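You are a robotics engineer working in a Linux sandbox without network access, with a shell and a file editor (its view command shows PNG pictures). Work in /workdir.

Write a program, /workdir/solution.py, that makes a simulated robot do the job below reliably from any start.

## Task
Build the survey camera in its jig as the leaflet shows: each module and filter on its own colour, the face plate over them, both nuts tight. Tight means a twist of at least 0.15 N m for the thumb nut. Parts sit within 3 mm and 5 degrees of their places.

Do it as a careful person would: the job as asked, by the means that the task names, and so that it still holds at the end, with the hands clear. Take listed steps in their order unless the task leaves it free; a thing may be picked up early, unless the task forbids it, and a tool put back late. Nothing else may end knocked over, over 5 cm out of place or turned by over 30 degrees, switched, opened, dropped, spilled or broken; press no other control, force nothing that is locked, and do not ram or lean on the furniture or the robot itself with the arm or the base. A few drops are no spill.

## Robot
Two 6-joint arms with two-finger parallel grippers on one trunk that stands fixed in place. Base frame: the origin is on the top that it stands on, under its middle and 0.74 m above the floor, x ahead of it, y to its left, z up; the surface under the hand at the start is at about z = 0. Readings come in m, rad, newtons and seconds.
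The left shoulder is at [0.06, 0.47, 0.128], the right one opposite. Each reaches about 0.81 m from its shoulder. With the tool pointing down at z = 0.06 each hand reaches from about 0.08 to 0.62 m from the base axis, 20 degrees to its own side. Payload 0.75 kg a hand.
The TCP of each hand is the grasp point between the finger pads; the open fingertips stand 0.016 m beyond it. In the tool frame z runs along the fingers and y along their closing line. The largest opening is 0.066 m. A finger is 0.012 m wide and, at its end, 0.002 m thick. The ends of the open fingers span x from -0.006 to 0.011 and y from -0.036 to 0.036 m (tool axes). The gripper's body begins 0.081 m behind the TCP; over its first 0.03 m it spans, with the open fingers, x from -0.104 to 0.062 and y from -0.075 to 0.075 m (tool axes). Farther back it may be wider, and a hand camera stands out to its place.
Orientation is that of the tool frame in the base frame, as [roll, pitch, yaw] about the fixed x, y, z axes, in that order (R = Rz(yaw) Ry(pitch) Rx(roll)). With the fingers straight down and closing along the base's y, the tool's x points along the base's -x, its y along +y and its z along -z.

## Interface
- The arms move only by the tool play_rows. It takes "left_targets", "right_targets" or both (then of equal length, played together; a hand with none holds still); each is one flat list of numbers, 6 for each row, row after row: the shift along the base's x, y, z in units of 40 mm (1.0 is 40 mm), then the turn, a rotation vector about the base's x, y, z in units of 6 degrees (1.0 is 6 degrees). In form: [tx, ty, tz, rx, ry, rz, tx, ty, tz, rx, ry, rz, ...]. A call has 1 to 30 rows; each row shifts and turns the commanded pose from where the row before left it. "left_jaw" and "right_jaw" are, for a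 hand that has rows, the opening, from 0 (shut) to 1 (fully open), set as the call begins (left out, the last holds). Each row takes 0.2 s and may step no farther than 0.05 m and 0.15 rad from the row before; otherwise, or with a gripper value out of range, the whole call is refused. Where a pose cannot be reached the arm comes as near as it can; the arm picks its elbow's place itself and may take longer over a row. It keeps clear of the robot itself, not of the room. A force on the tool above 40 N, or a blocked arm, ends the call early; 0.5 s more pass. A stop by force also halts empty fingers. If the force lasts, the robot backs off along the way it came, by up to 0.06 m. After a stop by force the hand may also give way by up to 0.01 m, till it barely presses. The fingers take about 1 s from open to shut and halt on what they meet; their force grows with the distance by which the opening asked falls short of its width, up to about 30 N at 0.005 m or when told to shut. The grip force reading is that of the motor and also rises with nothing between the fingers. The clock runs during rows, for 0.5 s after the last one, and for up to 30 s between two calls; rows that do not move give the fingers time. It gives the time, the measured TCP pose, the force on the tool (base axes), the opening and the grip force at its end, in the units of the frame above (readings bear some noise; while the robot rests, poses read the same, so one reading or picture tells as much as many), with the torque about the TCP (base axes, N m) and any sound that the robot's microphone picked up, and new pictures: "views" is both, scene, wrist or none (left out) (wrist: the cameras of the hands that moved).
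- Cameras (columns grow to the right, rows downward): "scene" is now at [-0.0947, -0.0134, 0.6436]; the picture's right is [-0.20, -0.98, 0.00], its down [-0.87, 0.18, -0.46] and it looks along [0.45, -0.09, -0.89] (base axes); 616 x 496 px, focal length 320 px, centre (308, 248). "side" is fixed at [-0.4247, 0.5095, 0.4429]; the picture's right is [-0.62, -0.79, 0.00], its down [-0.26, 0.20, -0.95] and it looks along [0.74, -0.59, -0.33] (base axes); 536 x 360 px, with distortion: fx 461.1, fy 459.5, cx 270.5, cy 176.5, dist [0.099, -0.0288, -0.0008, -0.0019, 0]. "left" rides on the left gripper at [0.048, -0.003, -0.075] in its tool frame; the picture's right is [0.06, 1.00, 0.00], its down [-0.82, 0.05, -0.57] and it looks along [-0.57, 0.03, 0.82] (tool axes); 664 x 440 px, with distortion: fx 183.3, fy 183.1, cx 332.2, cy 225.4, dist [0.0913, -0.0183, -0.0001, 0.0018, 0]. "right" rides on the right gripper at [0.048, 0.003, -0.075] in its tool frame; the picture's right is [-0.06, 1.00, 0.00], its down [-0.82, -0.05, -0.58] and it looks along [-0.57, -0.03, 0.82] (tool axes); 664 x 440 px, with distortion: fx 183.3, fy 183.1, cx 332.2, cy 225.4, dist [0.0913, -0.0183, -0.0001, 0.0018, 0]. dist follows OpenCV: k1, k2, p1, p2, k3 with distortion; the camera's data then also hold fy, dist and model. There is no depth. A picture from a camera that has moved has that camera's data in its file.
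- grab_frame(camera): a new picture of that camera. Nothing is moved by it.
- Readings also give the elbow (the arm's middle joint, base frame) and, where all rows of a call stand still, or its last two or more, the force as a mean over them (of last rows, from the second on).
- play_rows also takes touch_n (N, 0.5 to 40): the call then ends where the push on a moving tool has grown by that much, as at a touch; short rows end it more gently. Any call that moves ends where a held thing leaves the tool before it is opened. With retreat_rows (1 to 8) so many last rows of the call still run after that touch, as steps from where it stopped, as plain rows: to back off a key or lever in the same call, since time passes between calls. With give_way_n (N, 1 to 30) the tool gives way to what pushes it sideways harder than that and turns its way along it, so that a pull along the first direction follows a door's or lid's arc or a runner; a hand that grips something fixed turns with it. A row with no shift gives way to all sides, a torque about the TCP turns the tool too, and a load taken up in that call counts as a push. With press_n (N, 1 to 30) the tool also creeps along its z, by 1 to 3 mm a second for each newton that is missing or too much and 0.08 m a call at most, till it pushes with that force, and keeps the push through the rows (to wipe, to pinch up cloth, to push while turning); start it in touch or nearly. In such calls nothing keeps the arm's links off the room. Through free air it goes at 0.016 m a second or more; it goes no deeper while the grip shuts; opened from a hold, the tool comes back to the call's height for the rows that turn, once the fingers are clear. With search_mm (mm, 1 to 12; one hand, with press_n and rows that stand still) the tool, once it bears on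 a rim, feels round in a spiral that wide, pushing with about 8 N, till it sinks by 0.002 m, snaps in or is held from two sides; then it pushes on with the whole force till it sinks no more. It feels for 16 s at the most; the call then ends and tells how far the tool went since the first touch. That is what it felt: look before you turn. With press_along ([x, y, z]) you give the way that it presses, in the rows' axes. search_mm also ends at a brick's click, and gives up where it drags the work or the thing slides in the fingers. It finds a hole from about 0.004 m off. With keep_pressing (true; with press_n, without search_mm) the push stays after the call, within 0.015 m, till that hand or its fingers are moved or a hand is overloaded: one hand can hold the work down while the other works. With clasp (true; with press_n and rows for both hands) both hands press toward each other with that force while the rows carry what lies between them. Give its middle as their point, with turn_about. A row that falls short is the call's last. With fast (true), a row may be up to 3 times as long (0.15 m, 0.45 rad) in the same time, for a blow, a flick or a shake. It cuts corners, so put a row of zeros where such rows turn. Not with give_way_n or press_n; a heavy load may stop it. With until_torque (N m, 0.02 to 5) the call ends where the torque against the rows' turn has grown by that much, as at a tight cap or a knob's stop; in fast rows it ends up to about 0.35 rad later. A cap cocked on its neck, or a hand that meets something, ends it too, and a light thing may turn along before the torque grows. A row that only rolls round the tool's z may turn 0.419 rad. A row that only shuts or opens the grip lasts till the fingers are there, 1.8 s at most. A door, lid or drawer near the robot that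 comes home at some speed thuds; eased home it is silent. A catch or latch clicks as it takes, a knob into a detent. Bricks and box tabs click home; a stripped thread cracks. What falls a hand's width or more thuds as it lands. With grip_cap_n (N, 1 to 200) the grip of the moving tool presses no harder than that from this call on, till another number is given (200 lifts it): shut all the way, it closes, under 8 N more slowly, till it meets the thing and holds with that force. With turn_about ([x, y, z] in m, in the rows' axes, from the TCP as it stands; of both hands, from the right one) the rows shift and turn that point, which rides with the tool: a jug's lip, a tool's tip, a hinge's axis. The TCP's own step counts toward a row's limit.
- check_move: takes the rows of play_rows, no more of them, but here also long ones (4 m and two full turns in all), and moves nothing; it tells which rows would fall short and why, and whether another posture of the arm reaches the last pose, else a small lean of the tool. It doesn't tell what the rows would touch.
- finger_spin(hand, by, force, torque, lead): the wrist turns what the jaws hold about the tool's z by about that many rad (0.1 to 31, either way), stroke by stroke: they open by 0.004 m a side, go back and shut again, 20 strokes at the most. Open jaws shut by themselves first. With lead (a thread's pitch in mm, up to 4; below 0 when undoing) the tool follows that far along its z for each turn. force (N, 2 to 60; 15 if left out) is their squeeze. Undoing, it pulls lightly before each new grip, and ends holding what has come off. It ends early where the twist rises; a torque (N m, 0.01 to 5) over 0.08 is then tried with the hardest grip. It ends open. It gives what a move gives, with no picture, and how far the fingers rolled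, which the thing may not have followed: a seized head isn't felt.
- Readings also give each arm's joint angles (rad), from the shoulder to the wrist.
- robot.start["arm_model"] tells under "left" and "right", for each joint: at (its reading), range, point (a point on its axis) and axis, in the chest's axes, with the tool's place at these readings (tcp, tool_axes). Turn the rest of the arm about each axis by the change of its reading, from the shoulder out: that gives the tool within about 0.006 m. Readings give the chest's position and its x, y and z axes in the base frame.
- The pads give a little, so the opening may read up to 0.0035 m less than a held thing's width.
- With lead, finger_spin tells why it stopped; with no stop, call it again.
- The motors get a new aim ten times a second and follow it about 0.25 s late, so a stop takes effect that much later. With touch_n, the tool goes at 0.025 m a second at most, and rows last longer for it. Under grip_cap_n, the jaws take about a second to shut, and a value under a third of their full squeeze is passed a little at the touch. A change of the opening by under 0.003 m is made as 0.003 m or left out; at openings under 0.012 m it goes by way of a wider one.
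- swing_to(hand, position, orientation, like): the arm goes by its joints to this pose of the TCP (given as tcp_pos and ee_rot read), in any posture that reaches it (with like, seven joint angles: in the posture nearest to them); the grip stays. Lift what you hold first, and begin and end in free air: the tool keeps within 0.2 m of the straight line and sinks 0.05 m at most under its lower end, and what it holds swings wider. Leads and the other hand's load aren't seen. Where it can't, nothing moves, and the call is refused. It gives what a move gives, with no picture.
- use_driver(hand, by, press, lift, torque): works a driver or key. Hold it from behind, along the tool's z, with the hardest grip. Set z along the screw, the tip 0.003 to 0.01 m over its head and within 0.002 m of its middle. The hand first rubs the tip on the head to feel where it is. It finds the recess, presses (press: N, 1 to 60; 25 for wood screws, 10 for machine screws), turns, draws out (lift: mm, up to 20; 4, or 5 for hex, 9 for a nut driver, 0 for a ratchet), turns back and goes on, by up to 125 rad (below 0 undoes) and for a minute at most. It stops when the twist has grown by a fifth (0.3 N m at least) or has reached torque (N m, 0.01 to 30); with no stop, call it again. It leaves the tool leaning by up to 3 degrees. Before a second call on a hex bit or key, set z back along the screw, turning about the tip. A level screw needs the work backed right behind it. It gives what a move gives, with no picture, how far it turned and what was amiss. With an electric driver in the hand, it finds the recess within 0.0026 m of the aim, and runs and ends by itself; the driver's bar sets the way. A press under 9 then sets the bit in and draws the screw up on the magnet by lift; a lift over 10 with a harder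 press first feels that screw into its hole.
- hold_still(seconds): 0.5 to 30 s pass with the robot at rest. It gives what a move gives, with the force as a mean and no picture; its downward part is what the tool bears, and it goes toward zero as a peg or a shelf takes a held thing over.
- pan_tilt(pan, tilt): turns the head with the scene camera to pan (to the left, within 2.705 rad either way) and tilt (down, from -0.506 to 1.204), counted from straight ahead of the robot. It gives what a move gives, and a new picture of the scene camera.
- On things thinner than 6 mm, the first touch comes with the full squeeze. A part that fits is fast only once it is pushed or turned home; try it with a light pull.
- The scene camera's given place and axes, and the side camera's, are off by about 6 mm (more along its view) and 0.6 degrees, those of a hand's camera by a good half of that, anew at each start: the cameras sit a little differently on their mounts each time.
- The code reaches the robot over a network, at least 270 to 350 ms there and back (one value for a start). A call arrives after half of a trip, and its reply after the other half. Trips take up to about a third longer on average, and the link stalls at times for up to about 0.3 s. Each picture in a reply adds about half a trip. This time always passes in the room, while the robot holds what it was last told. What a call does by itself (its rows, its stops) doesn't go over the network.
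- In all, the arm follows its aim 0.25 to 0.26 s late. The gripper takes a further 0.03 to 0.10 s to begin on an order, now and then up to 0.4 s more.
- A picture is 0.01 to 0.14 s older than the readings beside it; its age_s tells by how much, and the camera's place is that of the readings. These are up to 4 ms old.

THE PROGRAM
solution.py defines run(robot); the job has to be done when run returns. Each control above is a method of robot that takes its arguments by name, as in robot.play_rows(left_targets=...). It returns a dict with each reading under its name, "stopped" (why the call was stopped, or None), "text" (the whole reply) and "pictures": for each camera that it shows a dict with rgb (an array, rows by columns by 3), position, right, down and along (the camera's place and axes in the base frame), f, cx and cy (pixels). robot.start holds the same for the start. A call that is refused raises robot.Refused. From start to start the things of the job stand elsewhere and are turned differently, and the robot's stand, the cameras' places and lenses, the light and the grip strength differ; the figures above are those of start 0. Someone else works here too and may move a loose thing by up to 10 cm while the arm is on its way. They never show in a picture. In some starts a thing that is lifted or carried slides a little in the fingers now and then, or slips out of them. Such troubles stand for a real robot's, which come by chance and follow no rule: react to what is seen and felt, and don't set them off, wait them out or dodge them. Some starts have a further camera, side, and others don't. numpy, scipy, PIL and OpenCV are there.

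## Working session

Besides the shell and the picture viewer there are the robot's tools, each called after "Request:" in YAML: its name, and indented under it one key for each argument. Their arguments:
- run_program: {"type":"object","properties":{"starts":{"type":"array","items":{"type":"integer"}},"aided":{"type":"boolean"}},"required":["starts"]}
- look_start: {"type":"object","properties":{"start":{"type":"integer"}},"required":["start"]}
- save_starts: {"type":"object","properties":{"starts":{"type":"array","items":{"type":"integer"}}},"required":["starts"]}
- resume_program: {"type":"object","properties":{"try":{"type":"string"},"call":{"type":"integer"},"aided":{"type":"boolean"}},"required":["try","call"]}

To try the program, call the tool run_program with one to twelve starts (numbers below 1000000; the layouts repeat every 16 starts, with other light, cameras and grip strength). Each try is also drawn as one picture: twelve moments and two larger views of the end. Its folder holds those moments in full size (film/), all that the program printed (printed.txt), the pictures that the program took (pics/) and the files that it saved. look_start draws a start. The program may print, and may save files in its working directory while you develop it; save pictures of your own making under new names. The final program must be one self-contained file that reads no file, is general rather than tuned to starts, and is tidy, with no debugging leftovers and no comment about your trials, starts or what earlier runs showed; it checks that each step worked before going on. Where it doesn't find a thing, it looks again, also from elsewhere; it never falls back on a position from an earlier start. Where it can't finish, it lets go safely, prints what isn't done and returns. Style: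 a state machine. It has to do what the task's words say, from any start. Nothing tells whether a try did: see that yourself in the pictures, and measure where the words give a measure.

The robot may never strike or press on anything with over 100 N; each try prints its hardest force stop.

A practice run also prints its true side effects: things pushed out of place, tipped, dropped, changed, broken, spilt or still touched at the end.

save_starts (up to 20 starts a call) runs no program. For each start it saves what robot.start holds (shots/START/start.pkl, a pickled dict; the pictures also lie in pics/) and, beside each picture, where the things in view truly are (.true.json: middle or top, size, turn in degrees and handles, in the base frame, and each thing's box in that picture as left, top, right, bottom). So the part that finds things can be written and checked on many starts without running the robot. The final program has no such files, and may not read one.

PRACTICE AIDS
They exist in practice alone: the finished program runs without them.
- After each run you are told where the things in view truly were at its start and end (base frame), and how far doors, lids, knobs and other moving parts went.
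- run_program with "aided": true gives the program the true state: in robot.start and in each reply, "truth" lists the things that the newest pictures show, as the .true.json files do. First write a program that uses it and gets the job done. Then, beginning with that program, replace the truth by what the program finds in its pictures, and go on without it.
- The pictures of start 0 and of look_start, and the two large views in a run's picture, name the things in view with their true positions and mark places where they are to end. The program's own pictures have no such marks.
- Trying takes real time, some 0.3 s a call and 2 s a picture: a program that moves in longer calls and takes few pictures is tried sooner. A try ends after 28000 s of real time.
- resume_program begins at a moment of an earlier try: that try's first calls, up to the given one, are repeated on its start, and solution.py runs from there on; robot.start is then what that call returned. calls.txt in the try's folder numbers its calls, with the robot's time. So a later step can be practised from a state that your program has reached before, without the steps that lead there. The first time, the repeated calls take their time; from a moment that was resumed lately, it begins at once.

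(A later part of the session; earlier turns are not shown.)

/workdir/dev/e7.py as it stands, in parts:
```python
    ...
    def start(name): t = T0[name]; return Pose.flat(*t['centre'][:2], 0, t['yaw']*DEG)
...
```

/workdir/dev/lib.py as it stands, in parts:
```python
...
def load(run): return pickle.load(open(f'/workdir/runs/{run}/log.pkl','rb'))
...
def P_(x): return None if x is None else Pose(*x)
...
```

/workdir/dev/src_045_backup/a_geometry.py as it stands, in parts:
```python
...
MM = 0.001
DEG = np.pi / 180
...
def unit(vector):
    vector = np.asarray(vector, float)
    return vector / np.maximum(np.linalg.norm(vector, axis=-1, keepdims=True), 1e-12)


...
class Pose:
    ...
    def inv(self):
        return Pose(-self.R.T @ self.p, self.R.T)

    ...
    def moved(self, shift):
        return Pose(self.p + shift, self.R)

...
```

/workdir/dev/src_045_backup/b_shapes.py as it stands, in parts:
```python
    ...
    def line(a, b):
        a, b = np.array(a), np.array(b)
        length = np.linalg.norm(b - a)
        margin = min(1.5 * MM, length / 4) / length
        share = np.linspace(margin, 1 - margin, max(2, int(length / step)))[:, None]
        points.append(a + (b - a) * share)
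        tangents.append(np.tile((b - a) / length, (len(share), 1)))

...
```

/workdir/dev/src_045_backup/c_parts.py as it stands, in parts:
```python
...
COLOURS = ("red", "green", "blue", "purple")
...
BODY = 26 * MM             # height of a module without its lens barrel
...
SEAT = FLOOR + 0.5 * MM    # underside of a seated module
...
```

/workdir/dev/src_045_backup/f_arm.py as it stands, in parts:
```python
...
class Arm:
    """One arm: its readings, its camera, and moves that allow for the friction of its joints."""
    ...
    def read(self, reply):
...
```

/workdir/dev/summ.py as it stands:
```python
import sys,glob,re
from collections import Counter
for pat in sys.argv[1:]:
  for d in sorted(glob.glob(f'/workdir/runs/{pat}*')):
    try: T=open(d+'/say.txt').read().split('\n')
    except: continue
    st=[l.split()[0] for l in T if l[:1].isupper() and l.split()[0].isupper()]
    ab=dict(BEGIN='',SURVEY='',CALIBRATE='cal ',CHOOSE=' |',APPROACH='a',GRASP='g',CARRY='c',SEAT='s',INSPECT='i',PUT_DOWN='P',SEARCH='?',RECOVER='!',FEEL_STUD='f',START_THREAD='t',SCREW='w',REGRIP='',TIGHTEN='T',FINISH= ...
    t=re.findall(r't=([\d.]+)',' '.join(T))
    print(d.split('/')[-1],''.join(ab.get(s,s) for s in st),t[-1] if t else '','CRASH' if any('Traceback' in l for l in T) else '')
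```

View /workdir/view/a.png

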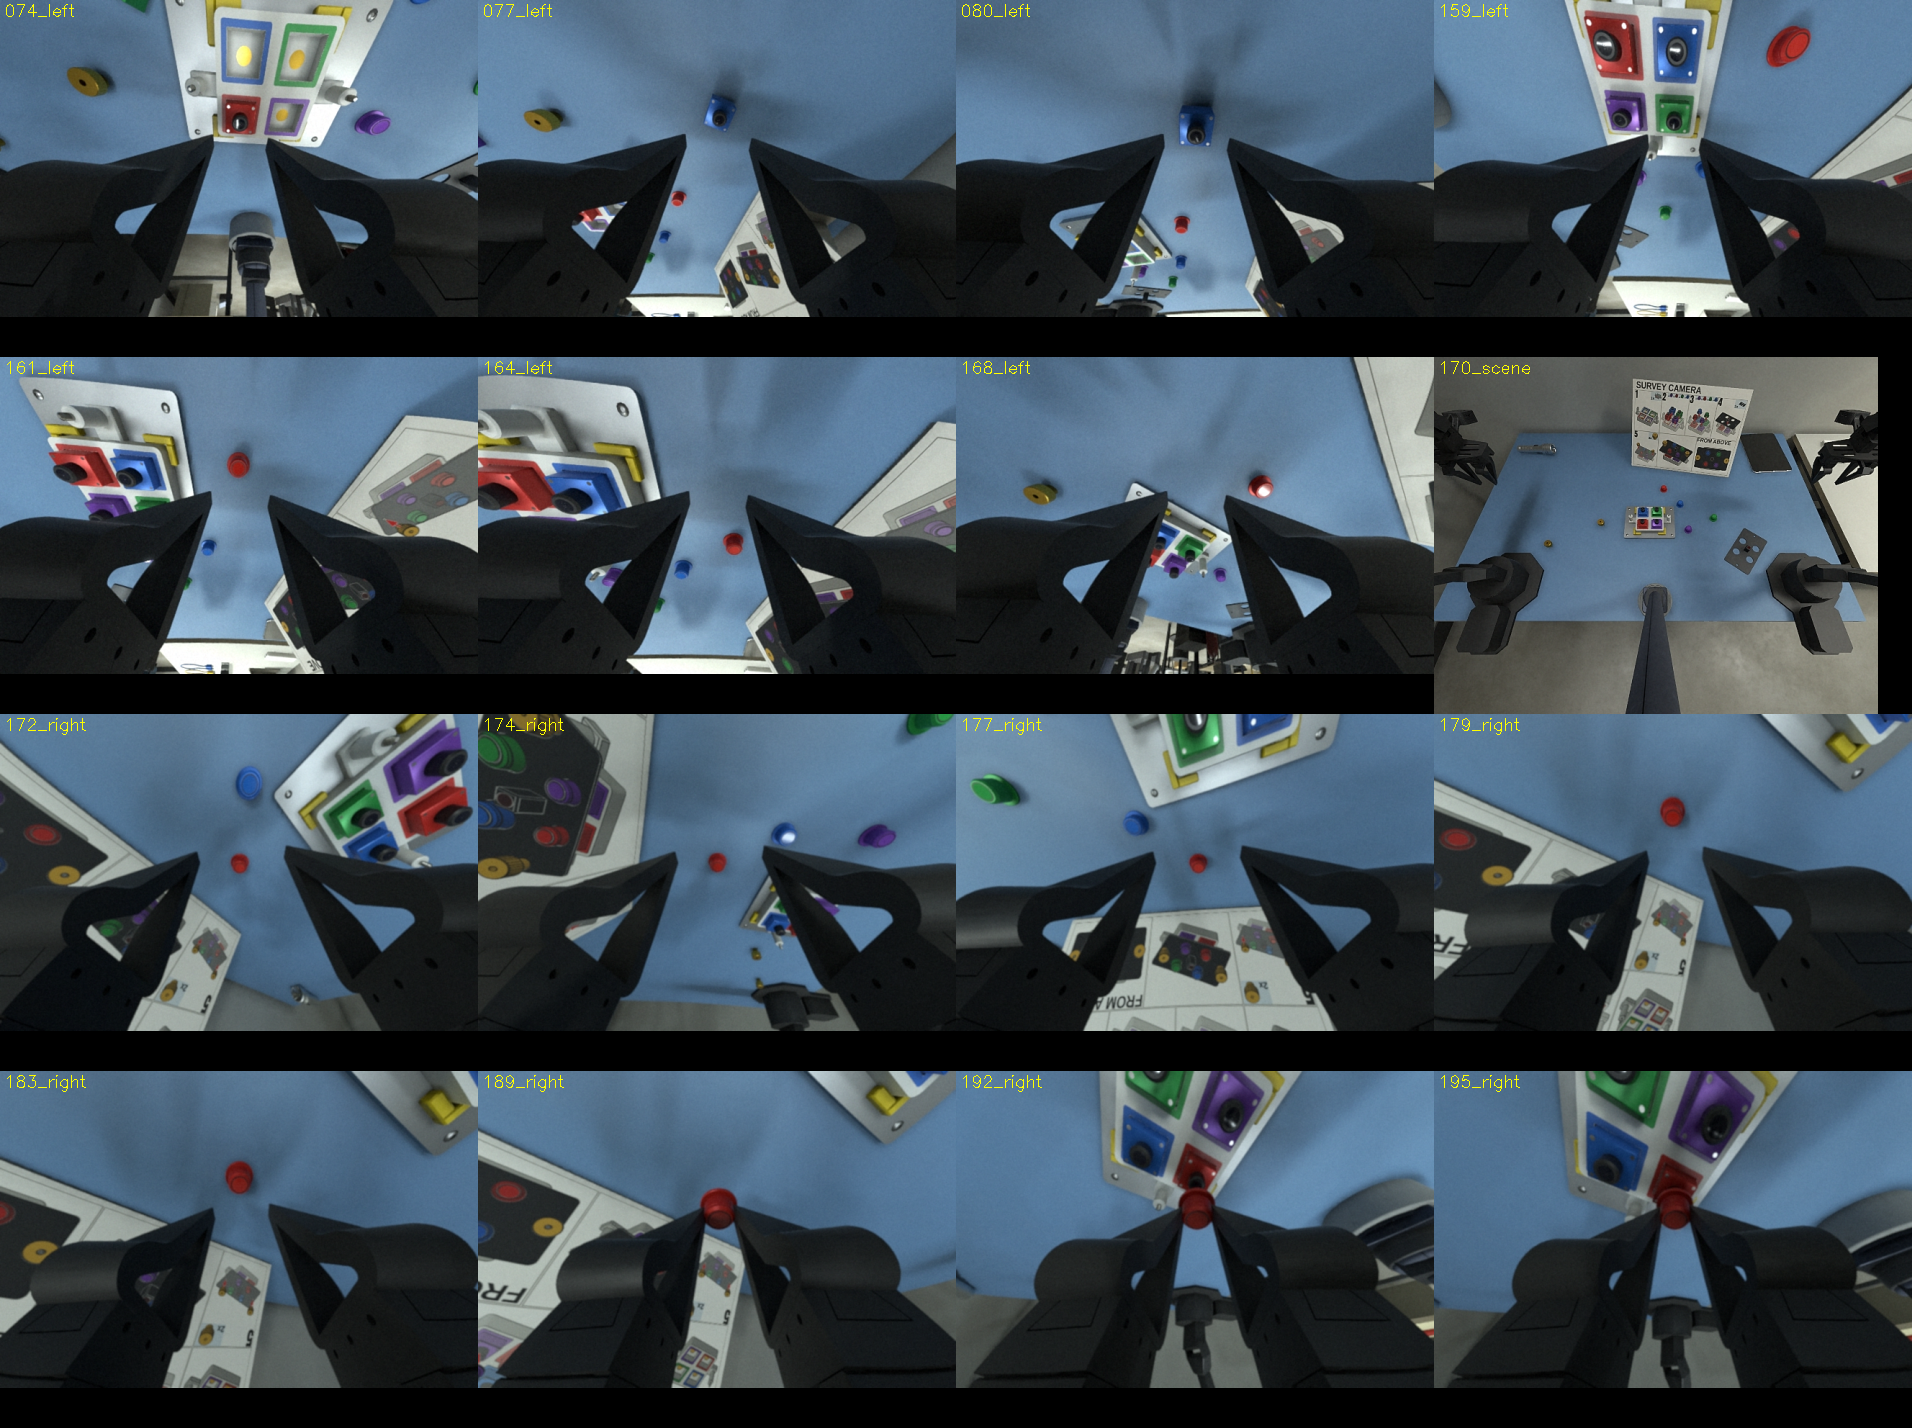

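View /workdir/view/b.png

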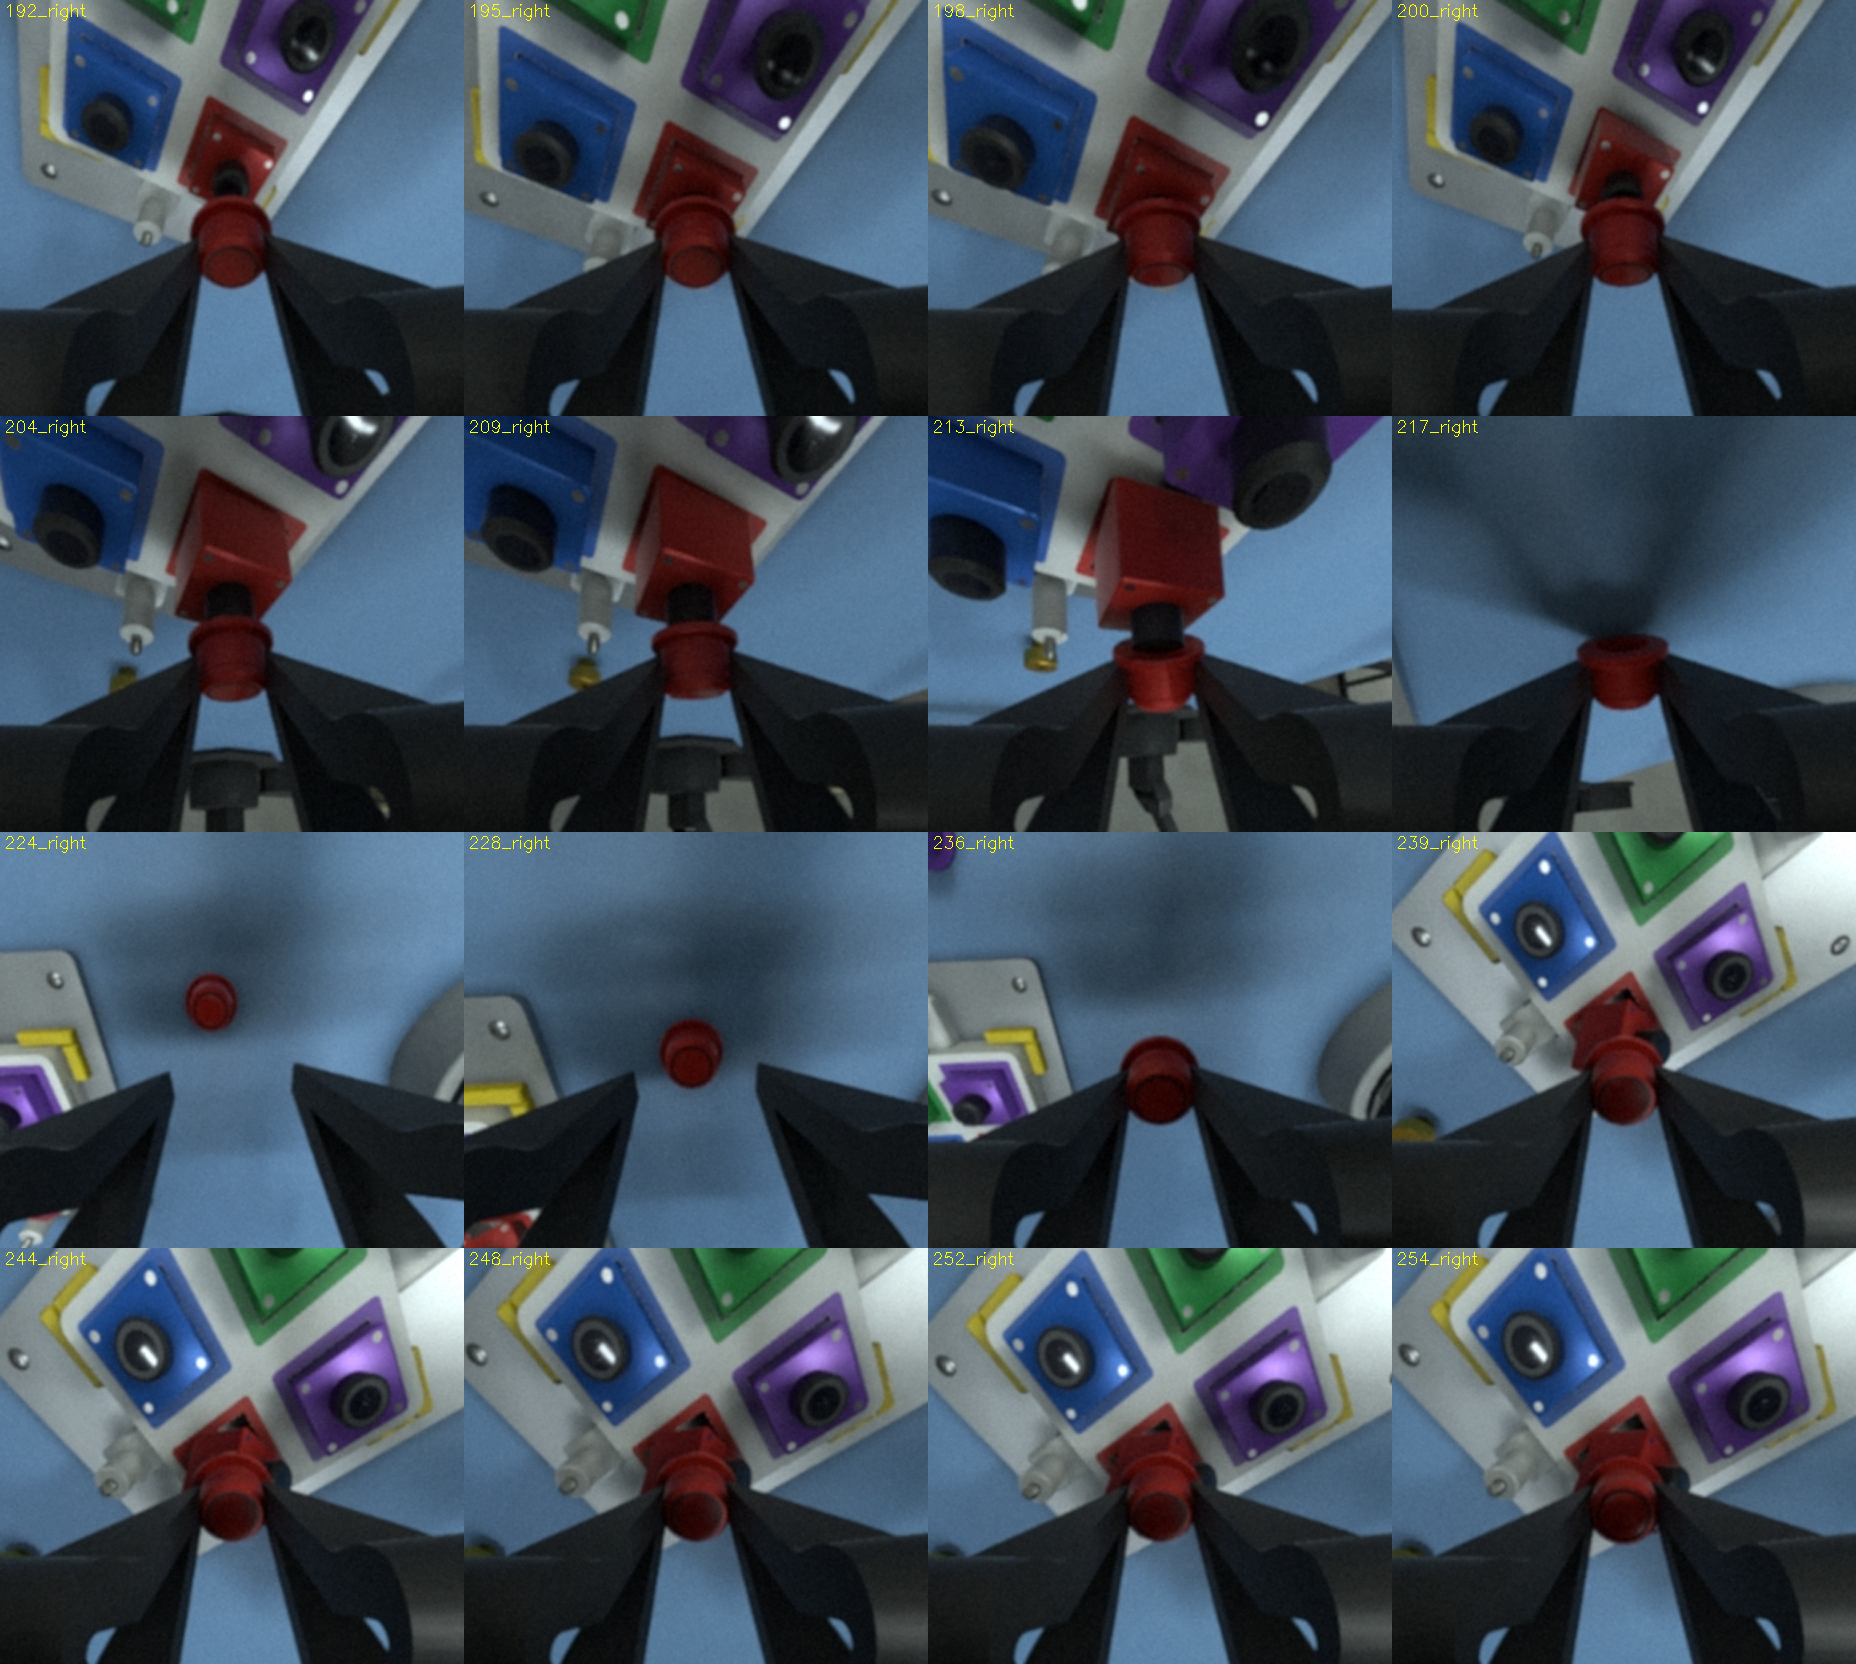

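```bash
cd /workdir && python dev/summ.py 03 04 | grep -E "ss|sP" | cut -c1-200; cat > dev/fs1.py <<'E'
import glob,re,sys,numpy as np
np.set_printoptions(precision=1,suppress=True,linewidth=200)
rows=[]
for d in sorted(sum((glob.glob(f'/workdir/runs/{p}*') for p in sys.argv[1:]),[])):
    try: T=open(d+'/say.txt').read()
    except: continue
    for m in re.finditer(r'^SEAT (\w+) lens filter (\w+) c(\d+).*?(?=^[A-Z]{3})',T,re.S|re.M):
        o=re.findall(r'offset \[(.*?)\] lean ([\d.]+) held \[(.*?)\]',m.group(0))
        o=[(np.array(a.split(),float),float(l),np.array(h.split(),float)) for a,l,h in o]
        if len(o)<2: continue
        k=max(i for i,x in enumerate(o) if x[0][2]>11) if any(x[0][2]>11 for x in o) else 0
        if k+1<len(o): rows.append((d.split('/')[-1],m.group(1),m.group(2),m.group(3),o[k],o[k+1],len(o)-k-1))
print(len(rows))
L=np.array([r[5][1] for r in rows]); print('lean after',np.percentile(L,[50,90,95,99,100]))
print('lateral before',np.percentile([np.hypot(*r[4][0][:2]) for r in rows],[50,90,99,100]),'lean before',np.percentile([r[4][1] for r in rows],[50,90,99,100]))
print('after: lateral',np.percentile([np.hypot(*r[5][0][:2]) for r in rows],[50,90,99,100]),'z',np.percentile([r[5][0][2] for r in rows],[0,10,50,90,99,100]))
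H=np.array([r[4][2] for r in rows]); print('held',np.percentile(H,[0,5,50,95,100],axis=0))
for r in rows:
    if r[5][1]>5 or r[5][0][2]>4: print(*r)
E
python dev/fs1.py 03 04
```

```text
032_start67 cal  |agcssi |agcsi |agcsssi |agcsi |agcsi |agcsi |agcsi |agcsi |agcsi |agcPagctwwwwwwwTwT |agctwwwwwwwT | DONE 1004.2 
032_start80 cal  |agcPagcssi |agcsi |agcsi |agcsi |agagcsi |agcsi |agcsi |agcsi |agcsi |agctwwwwwwwT |agctwwwwwwwTT | DONE 1052.3 
032_start81 cal  |agcssi |agcsi |agcsi |agcsi |agcsi |agcsi |agcsi |agcsi |agcsi |agctwwwwwwwTTTT |agctwwwwwwwTTT | DONE 1096.0 
032_start82 cal  |agcsi |agcssi |agcsi |agcsi |agcsi |agcsi |agcsi |agcssi |agcsi |agcPaga?agctwwwwwwwT |agctwwwwwwwT | DONE 1038.6 
037_start96 cal  |ag!?eagcsi |ag!??eeU!?eeUPeUPe!?eUPeagcsi |agcsi |agcssi |agcsi |ag!?eagcsi |agcsi |agcsi |ag!?eagcsi |agctwwwwwwwTTT |ag!?eagctwwwwwwwT | DONE 1661.3 
037_start97 cal  |ag!?eagcsi |ag!?eeUPeagcsi |agcsi |agcsi |agcsi |agcsi |agcsi |agcsi |ag!?eUPeagcssi |agctwwwwwwwT |agctwwwwwwwTTT | DONE 1348.7 
038_start100 cal  |agcsi |agcsi |agcsi |ag!?eagcsi |agcsi |agcsi |agcsi |agcssi |agcsi |agcPagctwwwwwwwT |agctwwwwwwwTT | DONE 1038.0 
038_start103 cal  |agcsi |agcsi |agcsi |agcssi |agcsi |agcsi |agcsi |agcsi |agcsi |agcPagctwwwwwwwT |agctwwwwwwwT | DONE 997.8 
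038_start110 cal  |agcsi |agcsi |agcsi |agcsi |agcsi |agcsi |agcsssi |agcsi |agcsi |agctwwwwwwwT |agcPagctwwwwwwwT | DONE 982.6 
038_start99 cal  |agcsi |agcsi |agcssi |agagcsPagcsi |agcsi |agcsi |agcsi |agcsi |agcsi |agcPagctwwwwwwwT |agctwwwwwwwT | DONE 1098.6 
041_start116 cal  |agcssi |agcPagctt?eUPeagct?eUPeagctt?eUPeagct?eUPeagctwwwwwwwT |agcttttwwwwwwwTTT | DONE 1495.3 
043_start116 cal  |agcssi |agcPagctwwwwwwTTT |agctwwwwwwTTT | DONE 738.8 
043_start118 cal  |agcssi |agcPagctttwwwwwwT |agctwwwwwwTT | DONE 680.5 
172
lean after [0.5 1.  1.2 2.5 6.7]
lateral before [0.6 1.  1.1 1.4] lean before [0.4 0.8 1.1 1.2]
after: lateral [0.7 1.4 2.  2.1] z [-1.  -0.3  0.4  1.2  4.6 10.1]
held [[-1.8 -0.4 16. ]
 [ 2.  -0.2 19.6]
 [ 3.3 -0.  21.3]
 [ 6.5  0.3 24. ]
 [ 9.4  0.6 26.1]]
038_start101 green left 175 (array([ 0.2, -0.4, 16. ]), 0.4, array([ 7.4, -0.1, 23.8])) (array([-0.3, -0.5,  4. ]), 6.7, array([ 8.5,  0.1, 23.6])) 1
038_start105 red right 150 (array([ 0.2, -0.4, 16.4]), 0.7, array([ 4.2,  0.3, 20.6])) (array([ 0.5, -0.5,  5.9]), 0.6, array([ 4.1,  0.1, 20.7])) 1
038_start110 purple right 189 (array([ 0.3, -0. , 17. ]), 0.3, array([ 1.2,  0. , 20.5])) (array([-0.6, -1.1, 10.1]), 1.7, array([ 1.3,  0. , 19.8])) 2
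```

```bash
cd /workdir && python dev/mont.py runs/046_start134/pics 189 192 195 198 200 204 -c 3 -s 5 -r 275,100,395,230 -o view/b.png; sed -n 163,200p runs/046_start134/calls.txt | tr '\n' ';'; cat runs/046_start134/pics/195_right.json; ls runs/046_start134/pics | grep -v png | head -5
```

```text
163 377.9 s play_rows;164 381.3 s play_rows;165 383.1 s play_rows;166 385.0 s play_rows;167 386.1 s play_rows;168 388.6 s play_rows;169 390.4 s play_rows;170 392.3 s play_rows;171 393.4 s play_rows;172 396.2 s play_rows;173 398.1 s play_rows;174 399.9 s play_rows;175 401.0 s play_rows;176 405.4 s play_rows;177 408.1 s play_rows;178 410.5 s play_rows;179 411.6 s play_rows;180 413.9 s play_rows;181 416.1 s play_rows;182 417.6 s play_rows;183 420.5 s play_rows;184 424.9 s play_rows;185 426.0 s play_rows;186 428.2 s play_rows;187 430.1 s play_rows;188 432.6 s play_rows;189 433.6 s play_rows;190 436.0 s play_rows;191 437.9 s play_rows;192 439.7 s play_rows;193 441.6 s play_rows;194 443.2 s play_rows;195 445.9 s play_rows;196 447.0 s play_rows;197 451.0 s play_rows;198 453.0 s play_rows;199 454.0 s play_rows;200 456.8 s play_rows;{"position": [0.2883, -0.0115, 0.1434], "right": [-0.9314, -0.3581, 0.0655], "down": [-0.1951, 0.643, 0.7405], "along": [-0.3073, 0.6769, -0.6688], "f": 183.3, "cx": 332.2, "cy": 225.4, "fy": 183.1, "dist": [0.0913, -0.0183, -0.0001, 0.0018, 0], "model": "radial", "age_s": 0.024}000_left.json
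000_right.json
000_scene.json
000_side.json
006_scene.json
```

View /workdir/view/b.png

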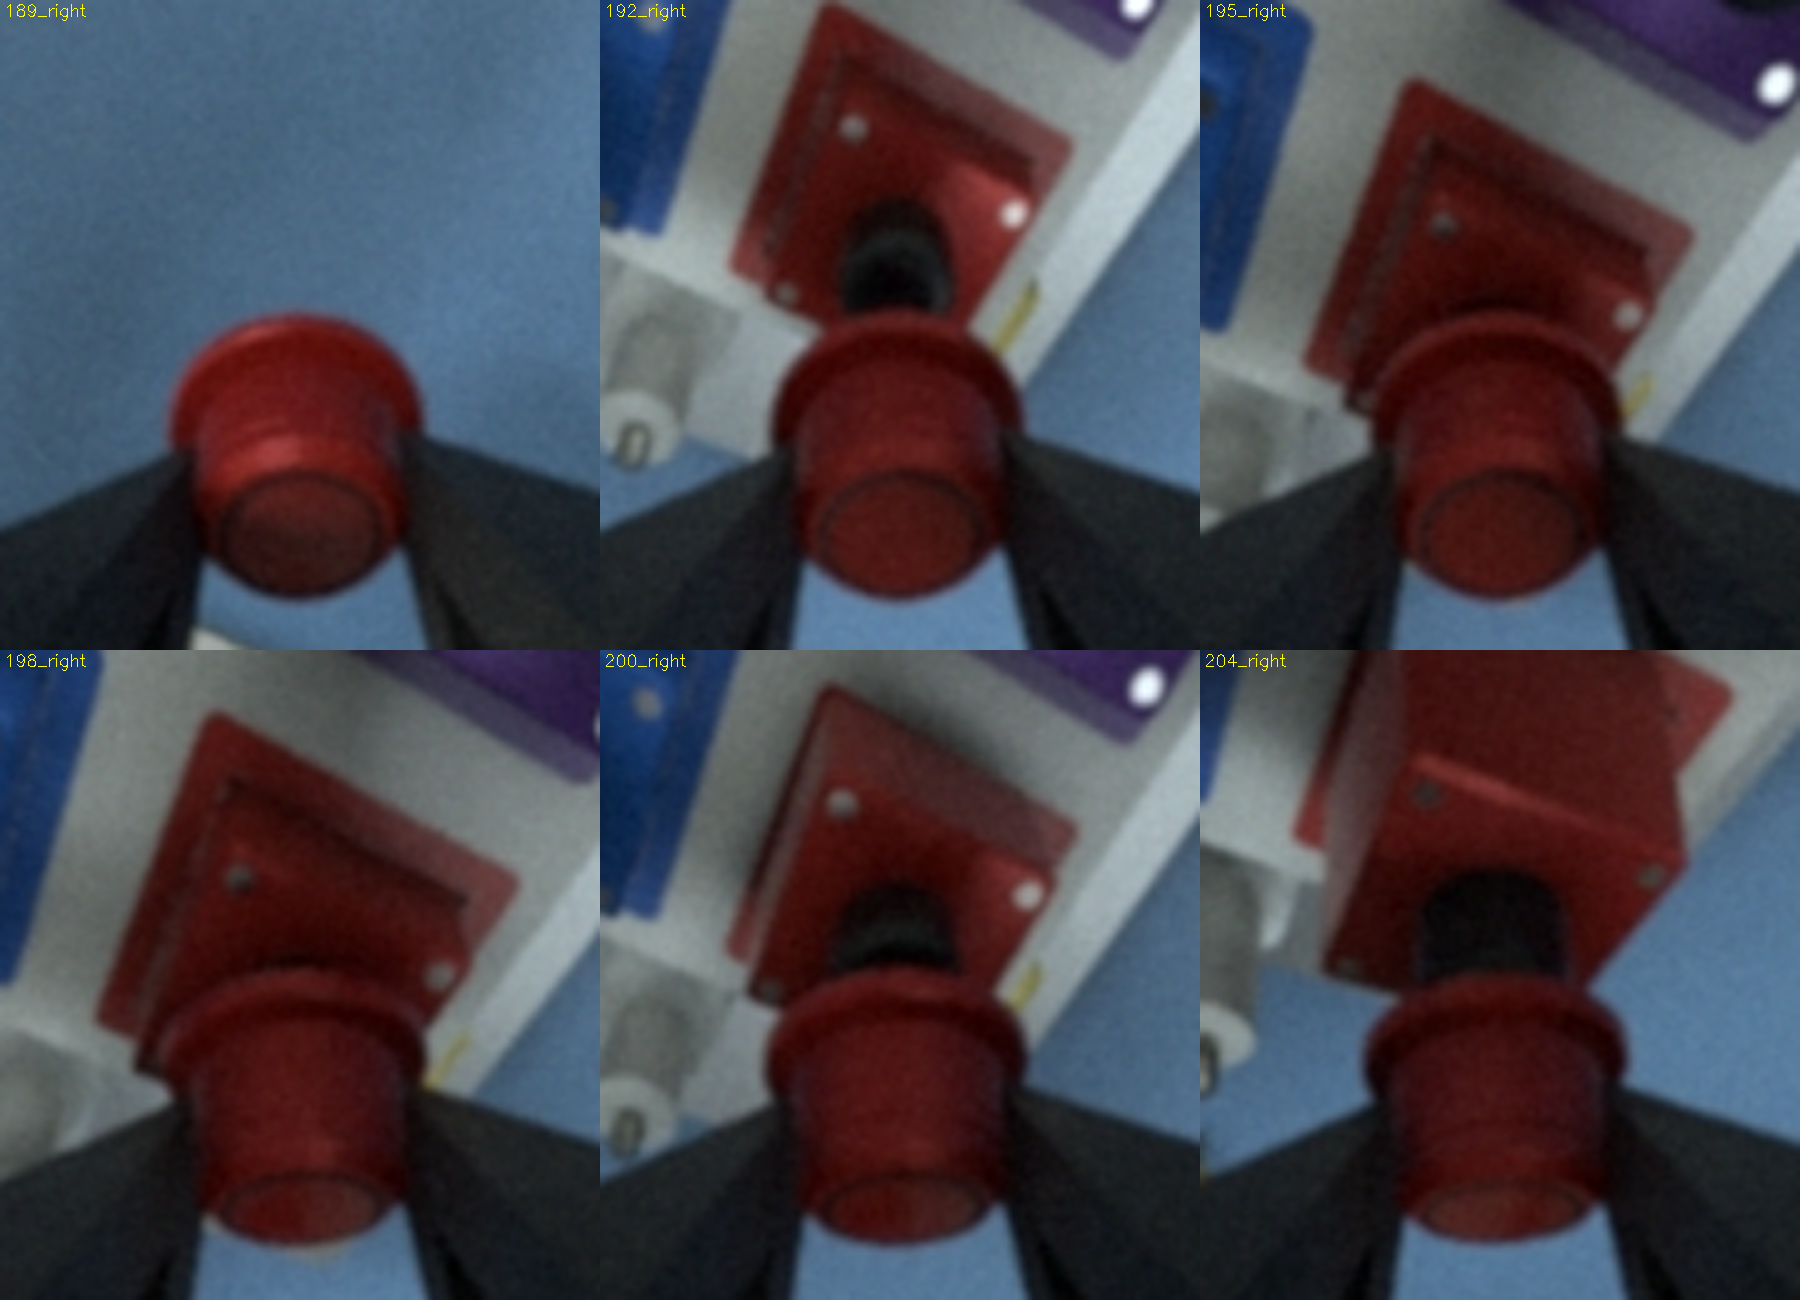

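```bash
cd /workdir/dev && cat > fs2.py <<'E'
from lib import *
import sys
rows=[]
for d in sorted(sum((glob.glob(f'/workdir/runs/{p}*') for p in sys.argv[1:]),[])):
    try: L=pickle.load(open(d+'/log.pkl','rb'))
    except Exception: continue
    cur=None
    for e in L:
        if e['tag']=='state':
            if cur and e['name']=='inspect' and len(cur['held'])>=3: rows.append(cur)
            cur=None
            if e['name']=='seat' and e['snap']['part'] in (4,5,6,7): cur=dict(run=d.split('/')[-1],call=e['call'],snap=e['snap'],looks=[],held={},work={},mod=None)
        elif cur is not None and e['tag']=='look': cur['looks'].append(e)
        elif cur is not None and e['tag']=='fit':
            if e['who']=='sight_held': cur['held'].setdefault(e['pic'],e)
            elif e['who']=='sight_work': cur['work'][e['pic']]=e
            elif e['who']=='seat': cur['mod']=e
out=[]
for r in rows:
    lk=r['looks']; n0=lk[0]['n']; H0=P_(r['work'][n0]['found']); mod=H0.inv@P_(r['mod']['found']).p
    def off(e):
        tool=P_(e['tool']); f=P_(r['held'][e['n']]['found']); m=P_(r['work'][e['n']]['found'])@mod
        ax=unit(tool.R[:,0]*(1,1,0)); return np.array([(f.p-m)@ax,(f.p-m)@np.cross(Z,ax),(f.p-m)[2]-BODY])*1000
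    tool=P_(lk[-1]['tool']); tilt=np.arcsin(tool.R[2,0])/DEG
    out.append((r['run'],r['call'],lk[0]['part'].split()[0],lk[0]['side'],tilt,off(lk[-2]),off(lk[-1]),r['held'][lk[-2]['n']]['share'],r['held'][lk[-2]['n']]['count'],r['mod']['share'],r['mod']['count']))
pickle.dump(out,open('fs2.pkl','wb'))
A=np.array([o[6] for o in out]); B=np.array([o[5] for o in out]); T=np.array([o[4] for o in out]); C=np.array([o[2] for o in out])
print(len(out)); print('before',B.mean(0),B.std(0),'after',A.mean(0),A.std(0))
for lo,hi in ((-40,-6),(-6,6),(6,18),(18,40)):
    m=(T>lo)&(T<=hi)
    if m.any(): print('tilt',lo,hi,m.sum(),A[m].mean(0),A[m].std(0))
for c in COLOURS: print(c,A[C==c].mean(0),A[C==c].std(0))
import collections
print(np.histogram(A[:,0],np.arange(-2.5,2.6,.25))[0]); print(np.histogram(A[:,1],np.arange(-2.5,2.6,.25))[0])
for o in out:
    if np.hypot(*o[6][:2])>1.5: print(*[np.round(x,1) if not isinstance(x,str) else x for x in o])
E
python fs2.py 03 04
```

```text
171
before [-0.1568  0.0082 14.3998] [0.4396 0.4291 1.2918] after [-0.2067 -0.0063  0.3622] [0.6665 0.6385 0.8499]
tilt -40 -6 26 [-0.8518 -0.0211  0.9553] [0.722  0.5983 0.9773]
tilt -6 6 138 [-0.0923  0.0161  0.2092] [0.5791 0.6391 0.7499]
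tilt 6 18 4 [-0.4392  0.1026  0.715 ] [0.681  0.3167 0.185 ]
tilt 18 40 3 [ 0.4344 -1.0528  1.789 ] [0.2502 0.2773 0.8113]
red [0.0431 0.1014 0.5378] [0.6054 0.6982 1.0575]
green [-0.314  -0.2471  0.3937] [0.489  0.5756 0.8035]
blue [-0.6884  0.0509  0.3556] [0.6485 0.64   0.8611]
purple [0.1471 0.0654 0.1666] [0.5567 0.571  0.5672]
[ 0  1  2  1 11  7  9 17 32 30 20 15 16  5  1  2  2  0  0  0]
[ 0  0  0  1  4  5 13 16 24 18 25 25 19 11  9  0  1  0  0  0]
032_start69 172 red right -11.4 [-0.2  0.3 16.4] [-1.2  1.1  0.8] 0.9 53 1.0 51
032_start80 195 blue right 24.7 [ 0.4 -0.9 15.9] [ 0.8 -1.4  1.3] 0.9 42 0.0 0
035_start87 572 red left -2.7 [ 0.4 -0.6 15.7] [ 1.2 -1.5  2.2] 0.7 40 0.8 22
035_start88 366 blue right -16.7 [-0.  -0.2 16.5] [-1.4 -1.5  3.9] 1.0 63 0.9 60
036_start92 150 purple right 1.4 [-1.1 -0.  13.9] [1.6 1.  0.9] 0.9 48 0.7 42
036_start92 198 blue right -11.6 [-1.  -0.2 14.3] [-2.   0.   0.3] 0.9 50 0.9 47
036_start93 262 red right 1.3 [ 0.4 -0.3 15.5] [ 1.6 -0.3  0.2] 0.9 48 0.7 29
037_start95 191 blue right -11.6 [-0.3  0.1 13.1] [-2.1  0.2  0. ] 0.9 45 0.9 63
038_start101 199 red right -11.3 [-0.1  0.9 14.7] [-0.2  1.5  0.9] 0.9 47 1.0 49
038_start103 194 blue right -0.3 [-0.4  0.1 14.9] [-1.3 -0.8  0.3] 0.9 50 0.9 24
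038_start104 197 blue right -11.0 [ 1.4 -0.2 12.8] [-1.5 -0.4  0.5] 1.0 47 0.9 55
038_start110 153 green right -10.6 [-0.2  0.  14.5] [1.3 0.8 1.3] 0.9 46 1.0 51
038_start99 203 red right 1.0 [-0.4  0.4 14.1] [-1.4  0.6 -0.5] 0.9 50 0.9 28
040_start108 194 blue right -11.0 [ 0.3  0.5 11.6] [-1.8  0.3  0.3] 1.0 45 1.0 43
045_start124 206 blue right -11.5 [ 0.2  0.4 13.8] [-1.6 -0.5  0.4] 1.0 47 1.0 58
```

```bash
cd /workdir && grep -n pan_tilt runs/046_start134/calls.txt; sed -n 143,180p runs/046_start134/calls.txt | awk '{printf "%s:%s ", $1,$2}'; cat dev/rec.sh dev/x_stud_err.py dev/x_nuts_only.py dev/x_drop2.py
```

```text
5:5 10.0 s pan_tilt
136:136 312.3 s pan_tilt
143:337.2 144:338.2 145:340.8 146:342.6 147:344.9 148:346.0 149:348.7 150:350.5 151:352.2 152:354.9 153:355.9 154:360.7 155:362.6 156:363.6 157:366.4 158:368.3 159:369.3 160:372.8 161:373.9 162:376.9 163:377.9 164:381.3 165:383.1 166:385.0 167:386.1 168:388.6 169:390.4 170:392.3 171:393.4 172:396.2 173:398.1 174:399.9 175:401.0 176:405.4 177:408.1 178:410.5 179:411.6 180:413.9 #!/bin/bash
# condensed story of recoveries
awk '/DROP|^RETRIEVE|rescue|hunt|locate|^RECOVER|^GIVE_UP|^PUT_DOWN/ {print prev_look; prev_look=""; print} /^EXAMINE/{ex=1} /^(APPROACH|RETRIEVE|INSPECT|REGRIP|SEARCH)/{ex=0} /look#/ && ex {prev_look=$0}' /workdir/runs/$1*/say.txt | grep -v '^$' | sed -E 's/ cpu=[0-9]+//; s/ w=[0-9.]+ tool \[[^]]*\]//; s/array//g; s/ +/ /g' | cut -c1-170 | grep -v "RECOVER.*dropped"

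_choose = Job.choose
def choose(self):
    loose = self.bench.loose
    self.bench.loose = lambda kind=None: [p for p in loose(kind) if p.kind in (PLATE, NUT)]
    try: return _choose(self)
    finally: del self.bench.loose
Job.choose = choose

import random
_seat, _WRONG = Bench.seat, {}
def _wrong_seat(self, part, near=-Y):
    s = _seat(self, part, near)
    if part.kind is NUT:
        a = _WRONG.setdefault(np.sign(s.p[1]), random.random() * 2 * np.pi)
        s = s.moved(2.2 * MM * np.array([np.cos(a), np.sin(a), 0]))
    return s
Bench.seat = _wrong_seat

_choose = Job.choose
def choose(self):
    loose = self.bench.loose
    self.bench.loose = lambda kind=None: [p for p in loose(kind) if p.kind in (PLATE, NUT)]
    try: return _choose(self)
    finally: del self.bench.loose
Job.choose = choose

import random
_carry, DROPPED = Job.carry, []
def carry(self):
    arm, bench, part = self.arm, self.bench, self.part
    if part in DROPPED or random.random() > CHANCE.get(part.kind.name, 1): return _carry(self)
    DROPPED.append(part)
    best = bench.best_stance(arm, part, bench.housing @ bench.seat(part), self.held.inv, True)
    path = best.tool and bench.route(arm, raised(best.tool), np.zeros((0, 3))) or [arm.q]
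    k = min(len(path) - 1, int(random.random() * len(path)))
    if k: arm.follow(path[:k])
    say('  DROP at', k, 'of', len(path), r1(arm.tool.p))
    arm.follow(path[k:k + 1], arm.width + 4 * MM)
    arm.grip(0)
    raise Halted('dropped')
carry.__name__ = 'carry'
Job.carry = carry
CHANCE = {"camera module": 0.4, "lens filter": 0.3, "thumb nut": 0.5}
```

```bash
cd /workdir && cat > solution.py <<'E'
def run(robot):
    s = robot.start
    print(s['right_tcp_pos'], s['right_ee_rot'], s['right_wrist_force'], s['right_grip_width'])
    r = robot.grab_frame(camera='right')
    for t in r['truth']:
        if 'red' in t['name'] or 'housing' in t['name']: print({k: v for k, v in t.items() if k != 'box'})
E
```

```text
(no output)
```

Request:
resume_program:
  try: "046_start134"
  call: 159
  aided: true

```text
start 134: the program ran to its end; ended at 370 s after 1 calls; force stops 0; side effects: survey filter red is still touched; picture: runs/047_start134/film.png
truly, at the start (base frame, m): blue camera module middle [0.486, 0.225, 0.02], turned 162.0 degrees; blue lens filter middle [0.368, -0.097, 0.009], turned -158.0 degrees; green camera module middle [0.355, 0.137, 0.02], turned 52.0 degrees; green lens filter middle [0.305, -0.22, 0.009], turned -17.0 degrees; red camera module middle [0.38, 0.303, 0.02], turned -179.0 degrees; red lens filter middle [0.417, 0.053, 0.009], turned -30.0 degrees; purple camera module middle [0.145, 0.163, 0.02], turned -171.0 degrees; purple lens filter middle [0.255, -0.121, 0.009], turned -148.0 degrees; face plate middle [0.175, -0.318, 0.013], turned -37.0 degrees; thumb nut middle [0.278, 0.199, 0.011], turned 100.0 degrees; thumb nut middle [0.193, 0.371, 0.011], turned 164.0 degrees; tablet computer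 middle [0.663, -0.5, 0.004], turned -86.0 degrees; camera housing middle [0.288, 0.02, 0.032], turned -90.0 degrees; leaflet middle [0.637, -0.119, 0.133], turned -99.0 degrees
truly, at the end (base frame, m): blue camera module middle [0.313, 0.044, 0.036], turned -89.0 degrees; blue lens filter middle [0.368, -0.097, 0.009], turned -158.0 degrees; green camera module middle [0.314, -0.006, 0.036], turned 90.0 degrees; green lens filter middle [0.305, -0.22, 0.009], turned -17.0 degrees; red camera module middle [0.263, 0.044, 0.036], turned -90.0 degrees; red lens filter middle [0.262, 0.045, 0.066], turned 66.0 degrees; purple camera module middle [0.263, -0.006, 0.036], turned 90.0 degrees; purple lens filter middle [0.255, -0.121, 0.009], turned -148.0 degrees; face plate middle [0.175, -0.318, 0.013], turned -37.0 degrees; thumb nut middle [0.278, 0.199, 0.011], turned 100.0 degrees; thumb nut middle [0.193, 0.371, 0.011], turned 164.0 degrees; camera housing middle [0.288, 0.019, 0.032], turned -90.0 degrees; leaflet middle [0.637, -0.119, 0.133], turned -99.0 degrees; torch middle [0.663, 0.54, 0.022], turned -94.0 degrees
[0.2624, 0.0449, 0.0819] [3.087, 0.227, -1.157] [-5.2, -9.3, -3.1] 0.0207
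{'name': 'red camera module', 'centre': [0.263, 0.044, 0.036], 'size': [0.03, 0.03, 0.039], 'yaw': -90.0, 'tilt': 0, 'foot_top_z': [0.016, 0.055]}
{'name': 'red lens filter', 'centre': [0.262, 0.045, 0.066], 'size': [0.029, 0.029, 0.018], 'yaw': 66.0, 'tilt': 1, 'foot_top_z': [0.056, 0.076]}
{'name': 'camera housing', 'centre': [0.288, 0.019, 0.032], 'size': [0.154, 0.1, 0.047], 'yaw': -90.0, 'tilt': 0, 'foot_top_z': [0.008, 0.055]}
```

Request:
resume_program:
  try: "046_start134"
  call: 161
  aided: true

```text
start 134: the program ran to its end; ended at 375 s after 1 calls; force stops 0; side effects: survey filter red is still touched; picture: runs/048_start134/film.png
truly, at the start (base frame, m): blue camera module middle [0.486, 0.225, 0.02], turned 162.0 degrees; blue lens filter middle [0.368, -0.097, 0.009], turned -158.0 degrees; green camera module middle [0.355, 0.137, 0.02], turned 52.0 degrees; green lens filter middle [0.305, -0.22, 0.009], turned -17.0 degrees; red camera module middle [0.38, 0.303, 0.02], turned -179.0 degrees; red lens filter middle [0.417, 0.053, 0.009], turned -30.0 degrees; purple camera module middle [0.145, 0.163, 0.02], turned -171.0 degrees; purple lens filter middle [0.255, -0.121, 0.009], turned -148.0 degrees; face plate middle [0.175, -0.318, 0.013], turned -37.0 degrees; thumb nut middle [0.278, 0.199, 0.011], turned 100.0 degrees; thumb nut middle [0.193, 0.371, 0.011], turned 164.0 degrees; tablet computer middle [0.663, -0.5, 0.004], turned -86.0 degrees; camera housing middle [0.288, 0.02, 0.032], turned -90.0 degrees; leaflet middle [0.637, -0.119, 0.133], turned -99.0 degrees
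truly, at the end (base frame, m): blue camera module middle [0.313, 0.044, 0.036], turned -89.0 degrees; blue lens filter middle [0.368, -0.097, 0.009], turned -158.0 degrees; green camera module middle [0.314, -0.006, 0.036], turned 90.0 degrees; green lens filter middle [0.305, -0.22, 0.009], turned -17.0 degrees; red camera module middle [0.263, 0.045, 0.035], turned -90.0 degrees; red lens filter middle [0.262, 0.048, 0.059], turned 70.0 degrees; purple camera module middle [0.263, -0.006, 0.036], turned 90.0 degrees; purple lens filter middle [0.255, -0.121, 0.009], turned -148.0 degrees; face plate middle [0.175, -0.318, 0.013], turned -37.0 degrees; thumb nut middle [0.278, 0.199, 0.011], turned 100.0 degrees; thumb nut middle [0.193, 0.371, 0.011], turned 164.0 degrees; camera housing middle [0.288, 0.019, 0.032], turned -90.0 degrees; leaflet middle [0.637, -0.119, 0.133], turned -99.0 degrees; torch middle [0.663, 0.54, 0.022], turned -94.0 degrees
[0.2617, 0.0479, 0.0735] [3.093, 0.25, -1.157] [0.2, 4.1, 5.1] 0.0207
{'name': 'red camera module', 'centre': [0.263, 0.045, 0.035], 'size': [0.03, 0.03, 0.039], 'yaw': -90.0, 'tilt': 0, 'foot_top_z': [0.016, 0.055]}
{'name': 'red lens filter', 'centre': [0.262, 0.048, 0.059], 'size': [0.029, 0.029, 0.018], 'yaw': 70.0, 'tilt': 21, 'foot_top_z': [0.043, 0.075]}
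{'name': 'camera housing', 'centre': [0.288, 0.019, 0.032], 'size': [0.154, 0.1, 0.047], 'yaw': -90.0, 'tilt': 0, 'foot_top_z': [0.008, 0.055]}
```

Request:
resume_program:
  try: "046_start134"
  call: 163
  aided: true

```text
start 134: the program ran to its end; ended at 379 s after 1 calls; force stops 0; side effects: survey filter red is still touched; picture: runs/049_start134/film.png
truly, at the start (base frame, m): blue camera module middle [0.486, 0.225, 0.02], turned 162.0 degrees; blue lens filter middle [0.368, -0.097, 0.009], turned -158.0 degrees; green camera module middle [0.355, 0.137, 0.02], turned 52.0 degrees; green lens filter middle [0.305, -0.22, 0.009], turned -17.0 degrees; red camera module middle [0.38, 0.303, 0.02], turned -179.0 degrees; red lens filter middle [0.417, 0.053, 0.009], turned -30.0 degrees; purple camera module middle [0.145, 0.163, 0.02], turned -171.0 degrees; purple lens filter middle [0.255, -0.121, 0.009], turned -148.0 degrees; face plate middle [0.175, -0.318, 0.013], turned -37.0 degrees; thumb nut middle [0.278, 0.199, 0.011], turned 100.0 degrees; thumb nut middle [0.193, 0.371, 0.011], turned 164.0 degrees; tablet computer middle [0.663, -0.5, 0.004], turned -86.0 degrees; camera housing middle [0.288, 0.02, 0.032], turned -90.0 degrees; leaflet middle [0.637, -0.119, 0.133], turned -99.0 degrees
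truly, at the end (base frame, m): blue camera module middle [0.313, 0.044, 0.036], turned -89.0 degrees; blue lens filter middle [0.368, -0.097, 0.009], turned -158.0 degrees; green camera module middle [0.314, -0.006, 0.036], turned 90.0 degrees; green lens filter middle [0.305, -0.22, 0.009], turned -17.0 degrees; red camera module middle [0.266, 0.039, 0.049], turned -88.0 degrees; red lens filter middle [0.265, 0.044, 0.087], turned 71.0 degrees; purple camera module middle [0.263, -0.006, 0.036], turned 90.0 degrees; purple lens filter middle [0.255, -0.121, 0.009], turned -148.0 degrees; face plate middle [0.175, -0.318, 0.013], turned -37.0 degrees; thumb nut middle [0.278, 0.199, 0.011], turned 100.0 degrees; thumb nut middle [0.193, 0.371, 0.011], turned 164.0 degrees; camera housing middle [0.288, 0.019, 0.032], turned -90.0 degrees; leaflet middle [0.637, -0.119, 0.133], turned -99.0 degrees; torch middle [0.663, 0.54, 0.022], turned -94.0 degrees
[0.2641, 0.0442, 0.1018] [3.086, 0.237, -1.15] [1.1, 2.7, -0.1] 0.0207
{'name': 'red camera module', 'centre': [0.266, 0.039, 0.049], 'size': [0.03, 0.03, 0.039], 'yaw': -88.0, 'tilt': 0, 'foot_top_z': [0.029, 0.068]}
{'name': 'red lens filter', 'centre': [0.265, 0.044, 0.087], 'size': [0.029, 0.029, 0.018], 'yaw': 71.0, 'tilt': 22, 'foot_top_z': [0.071, 0.103]}
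{'name': 'camera housing', 'centre': [0.288, 0.019, 0.032], 'size': [0.154, 0.1, 0.047], 'yaw': -90.0, 'tilt': 0, 'foot_top_z': [0.008, 0.055]}
```

```bash
cd /workdir && cat > dev/x_tip.py <<'E'

def tell(robot, arm, tag):
    r = robot.grab_frame(camera='right')
    T = {t['name']: t for t in r['truth']}
    f, m = T.get('red lens filter'), T.get('red camera module')
    print(tag, 'tcp', np.round(arm.tool.p*1000, 1), 'filter', f and (f['centre'], f['tilt']), 'module', m and (m['centre'], m['tilt']))

def run(robot):
    arm = Arm(robot, 'right'); start = arm.tool; tell(robot, arm, 0)
    for d in (6, 8, 10, 12, 14, 17):
        arm.line(start.moved(-Z*d*MM), gently=True); tell(robot, arm, d)
    away = unit(start.R[:, 0]*(1, 1, 0))
    for d in (2, 4, 6, 8):
        arm.line(start.moved(-Z*11*MM + away*d*MM), gently=True); tell(robot, arm, f'side {d}')
    arm.line(start.moved(-Z*17*MM + away*3*MM), gently=True); tell(robot, arm, 'down')
E
cat src/[a-z]_*.py dev/x_tip.py > solution.py
```

```text
(no output)
```

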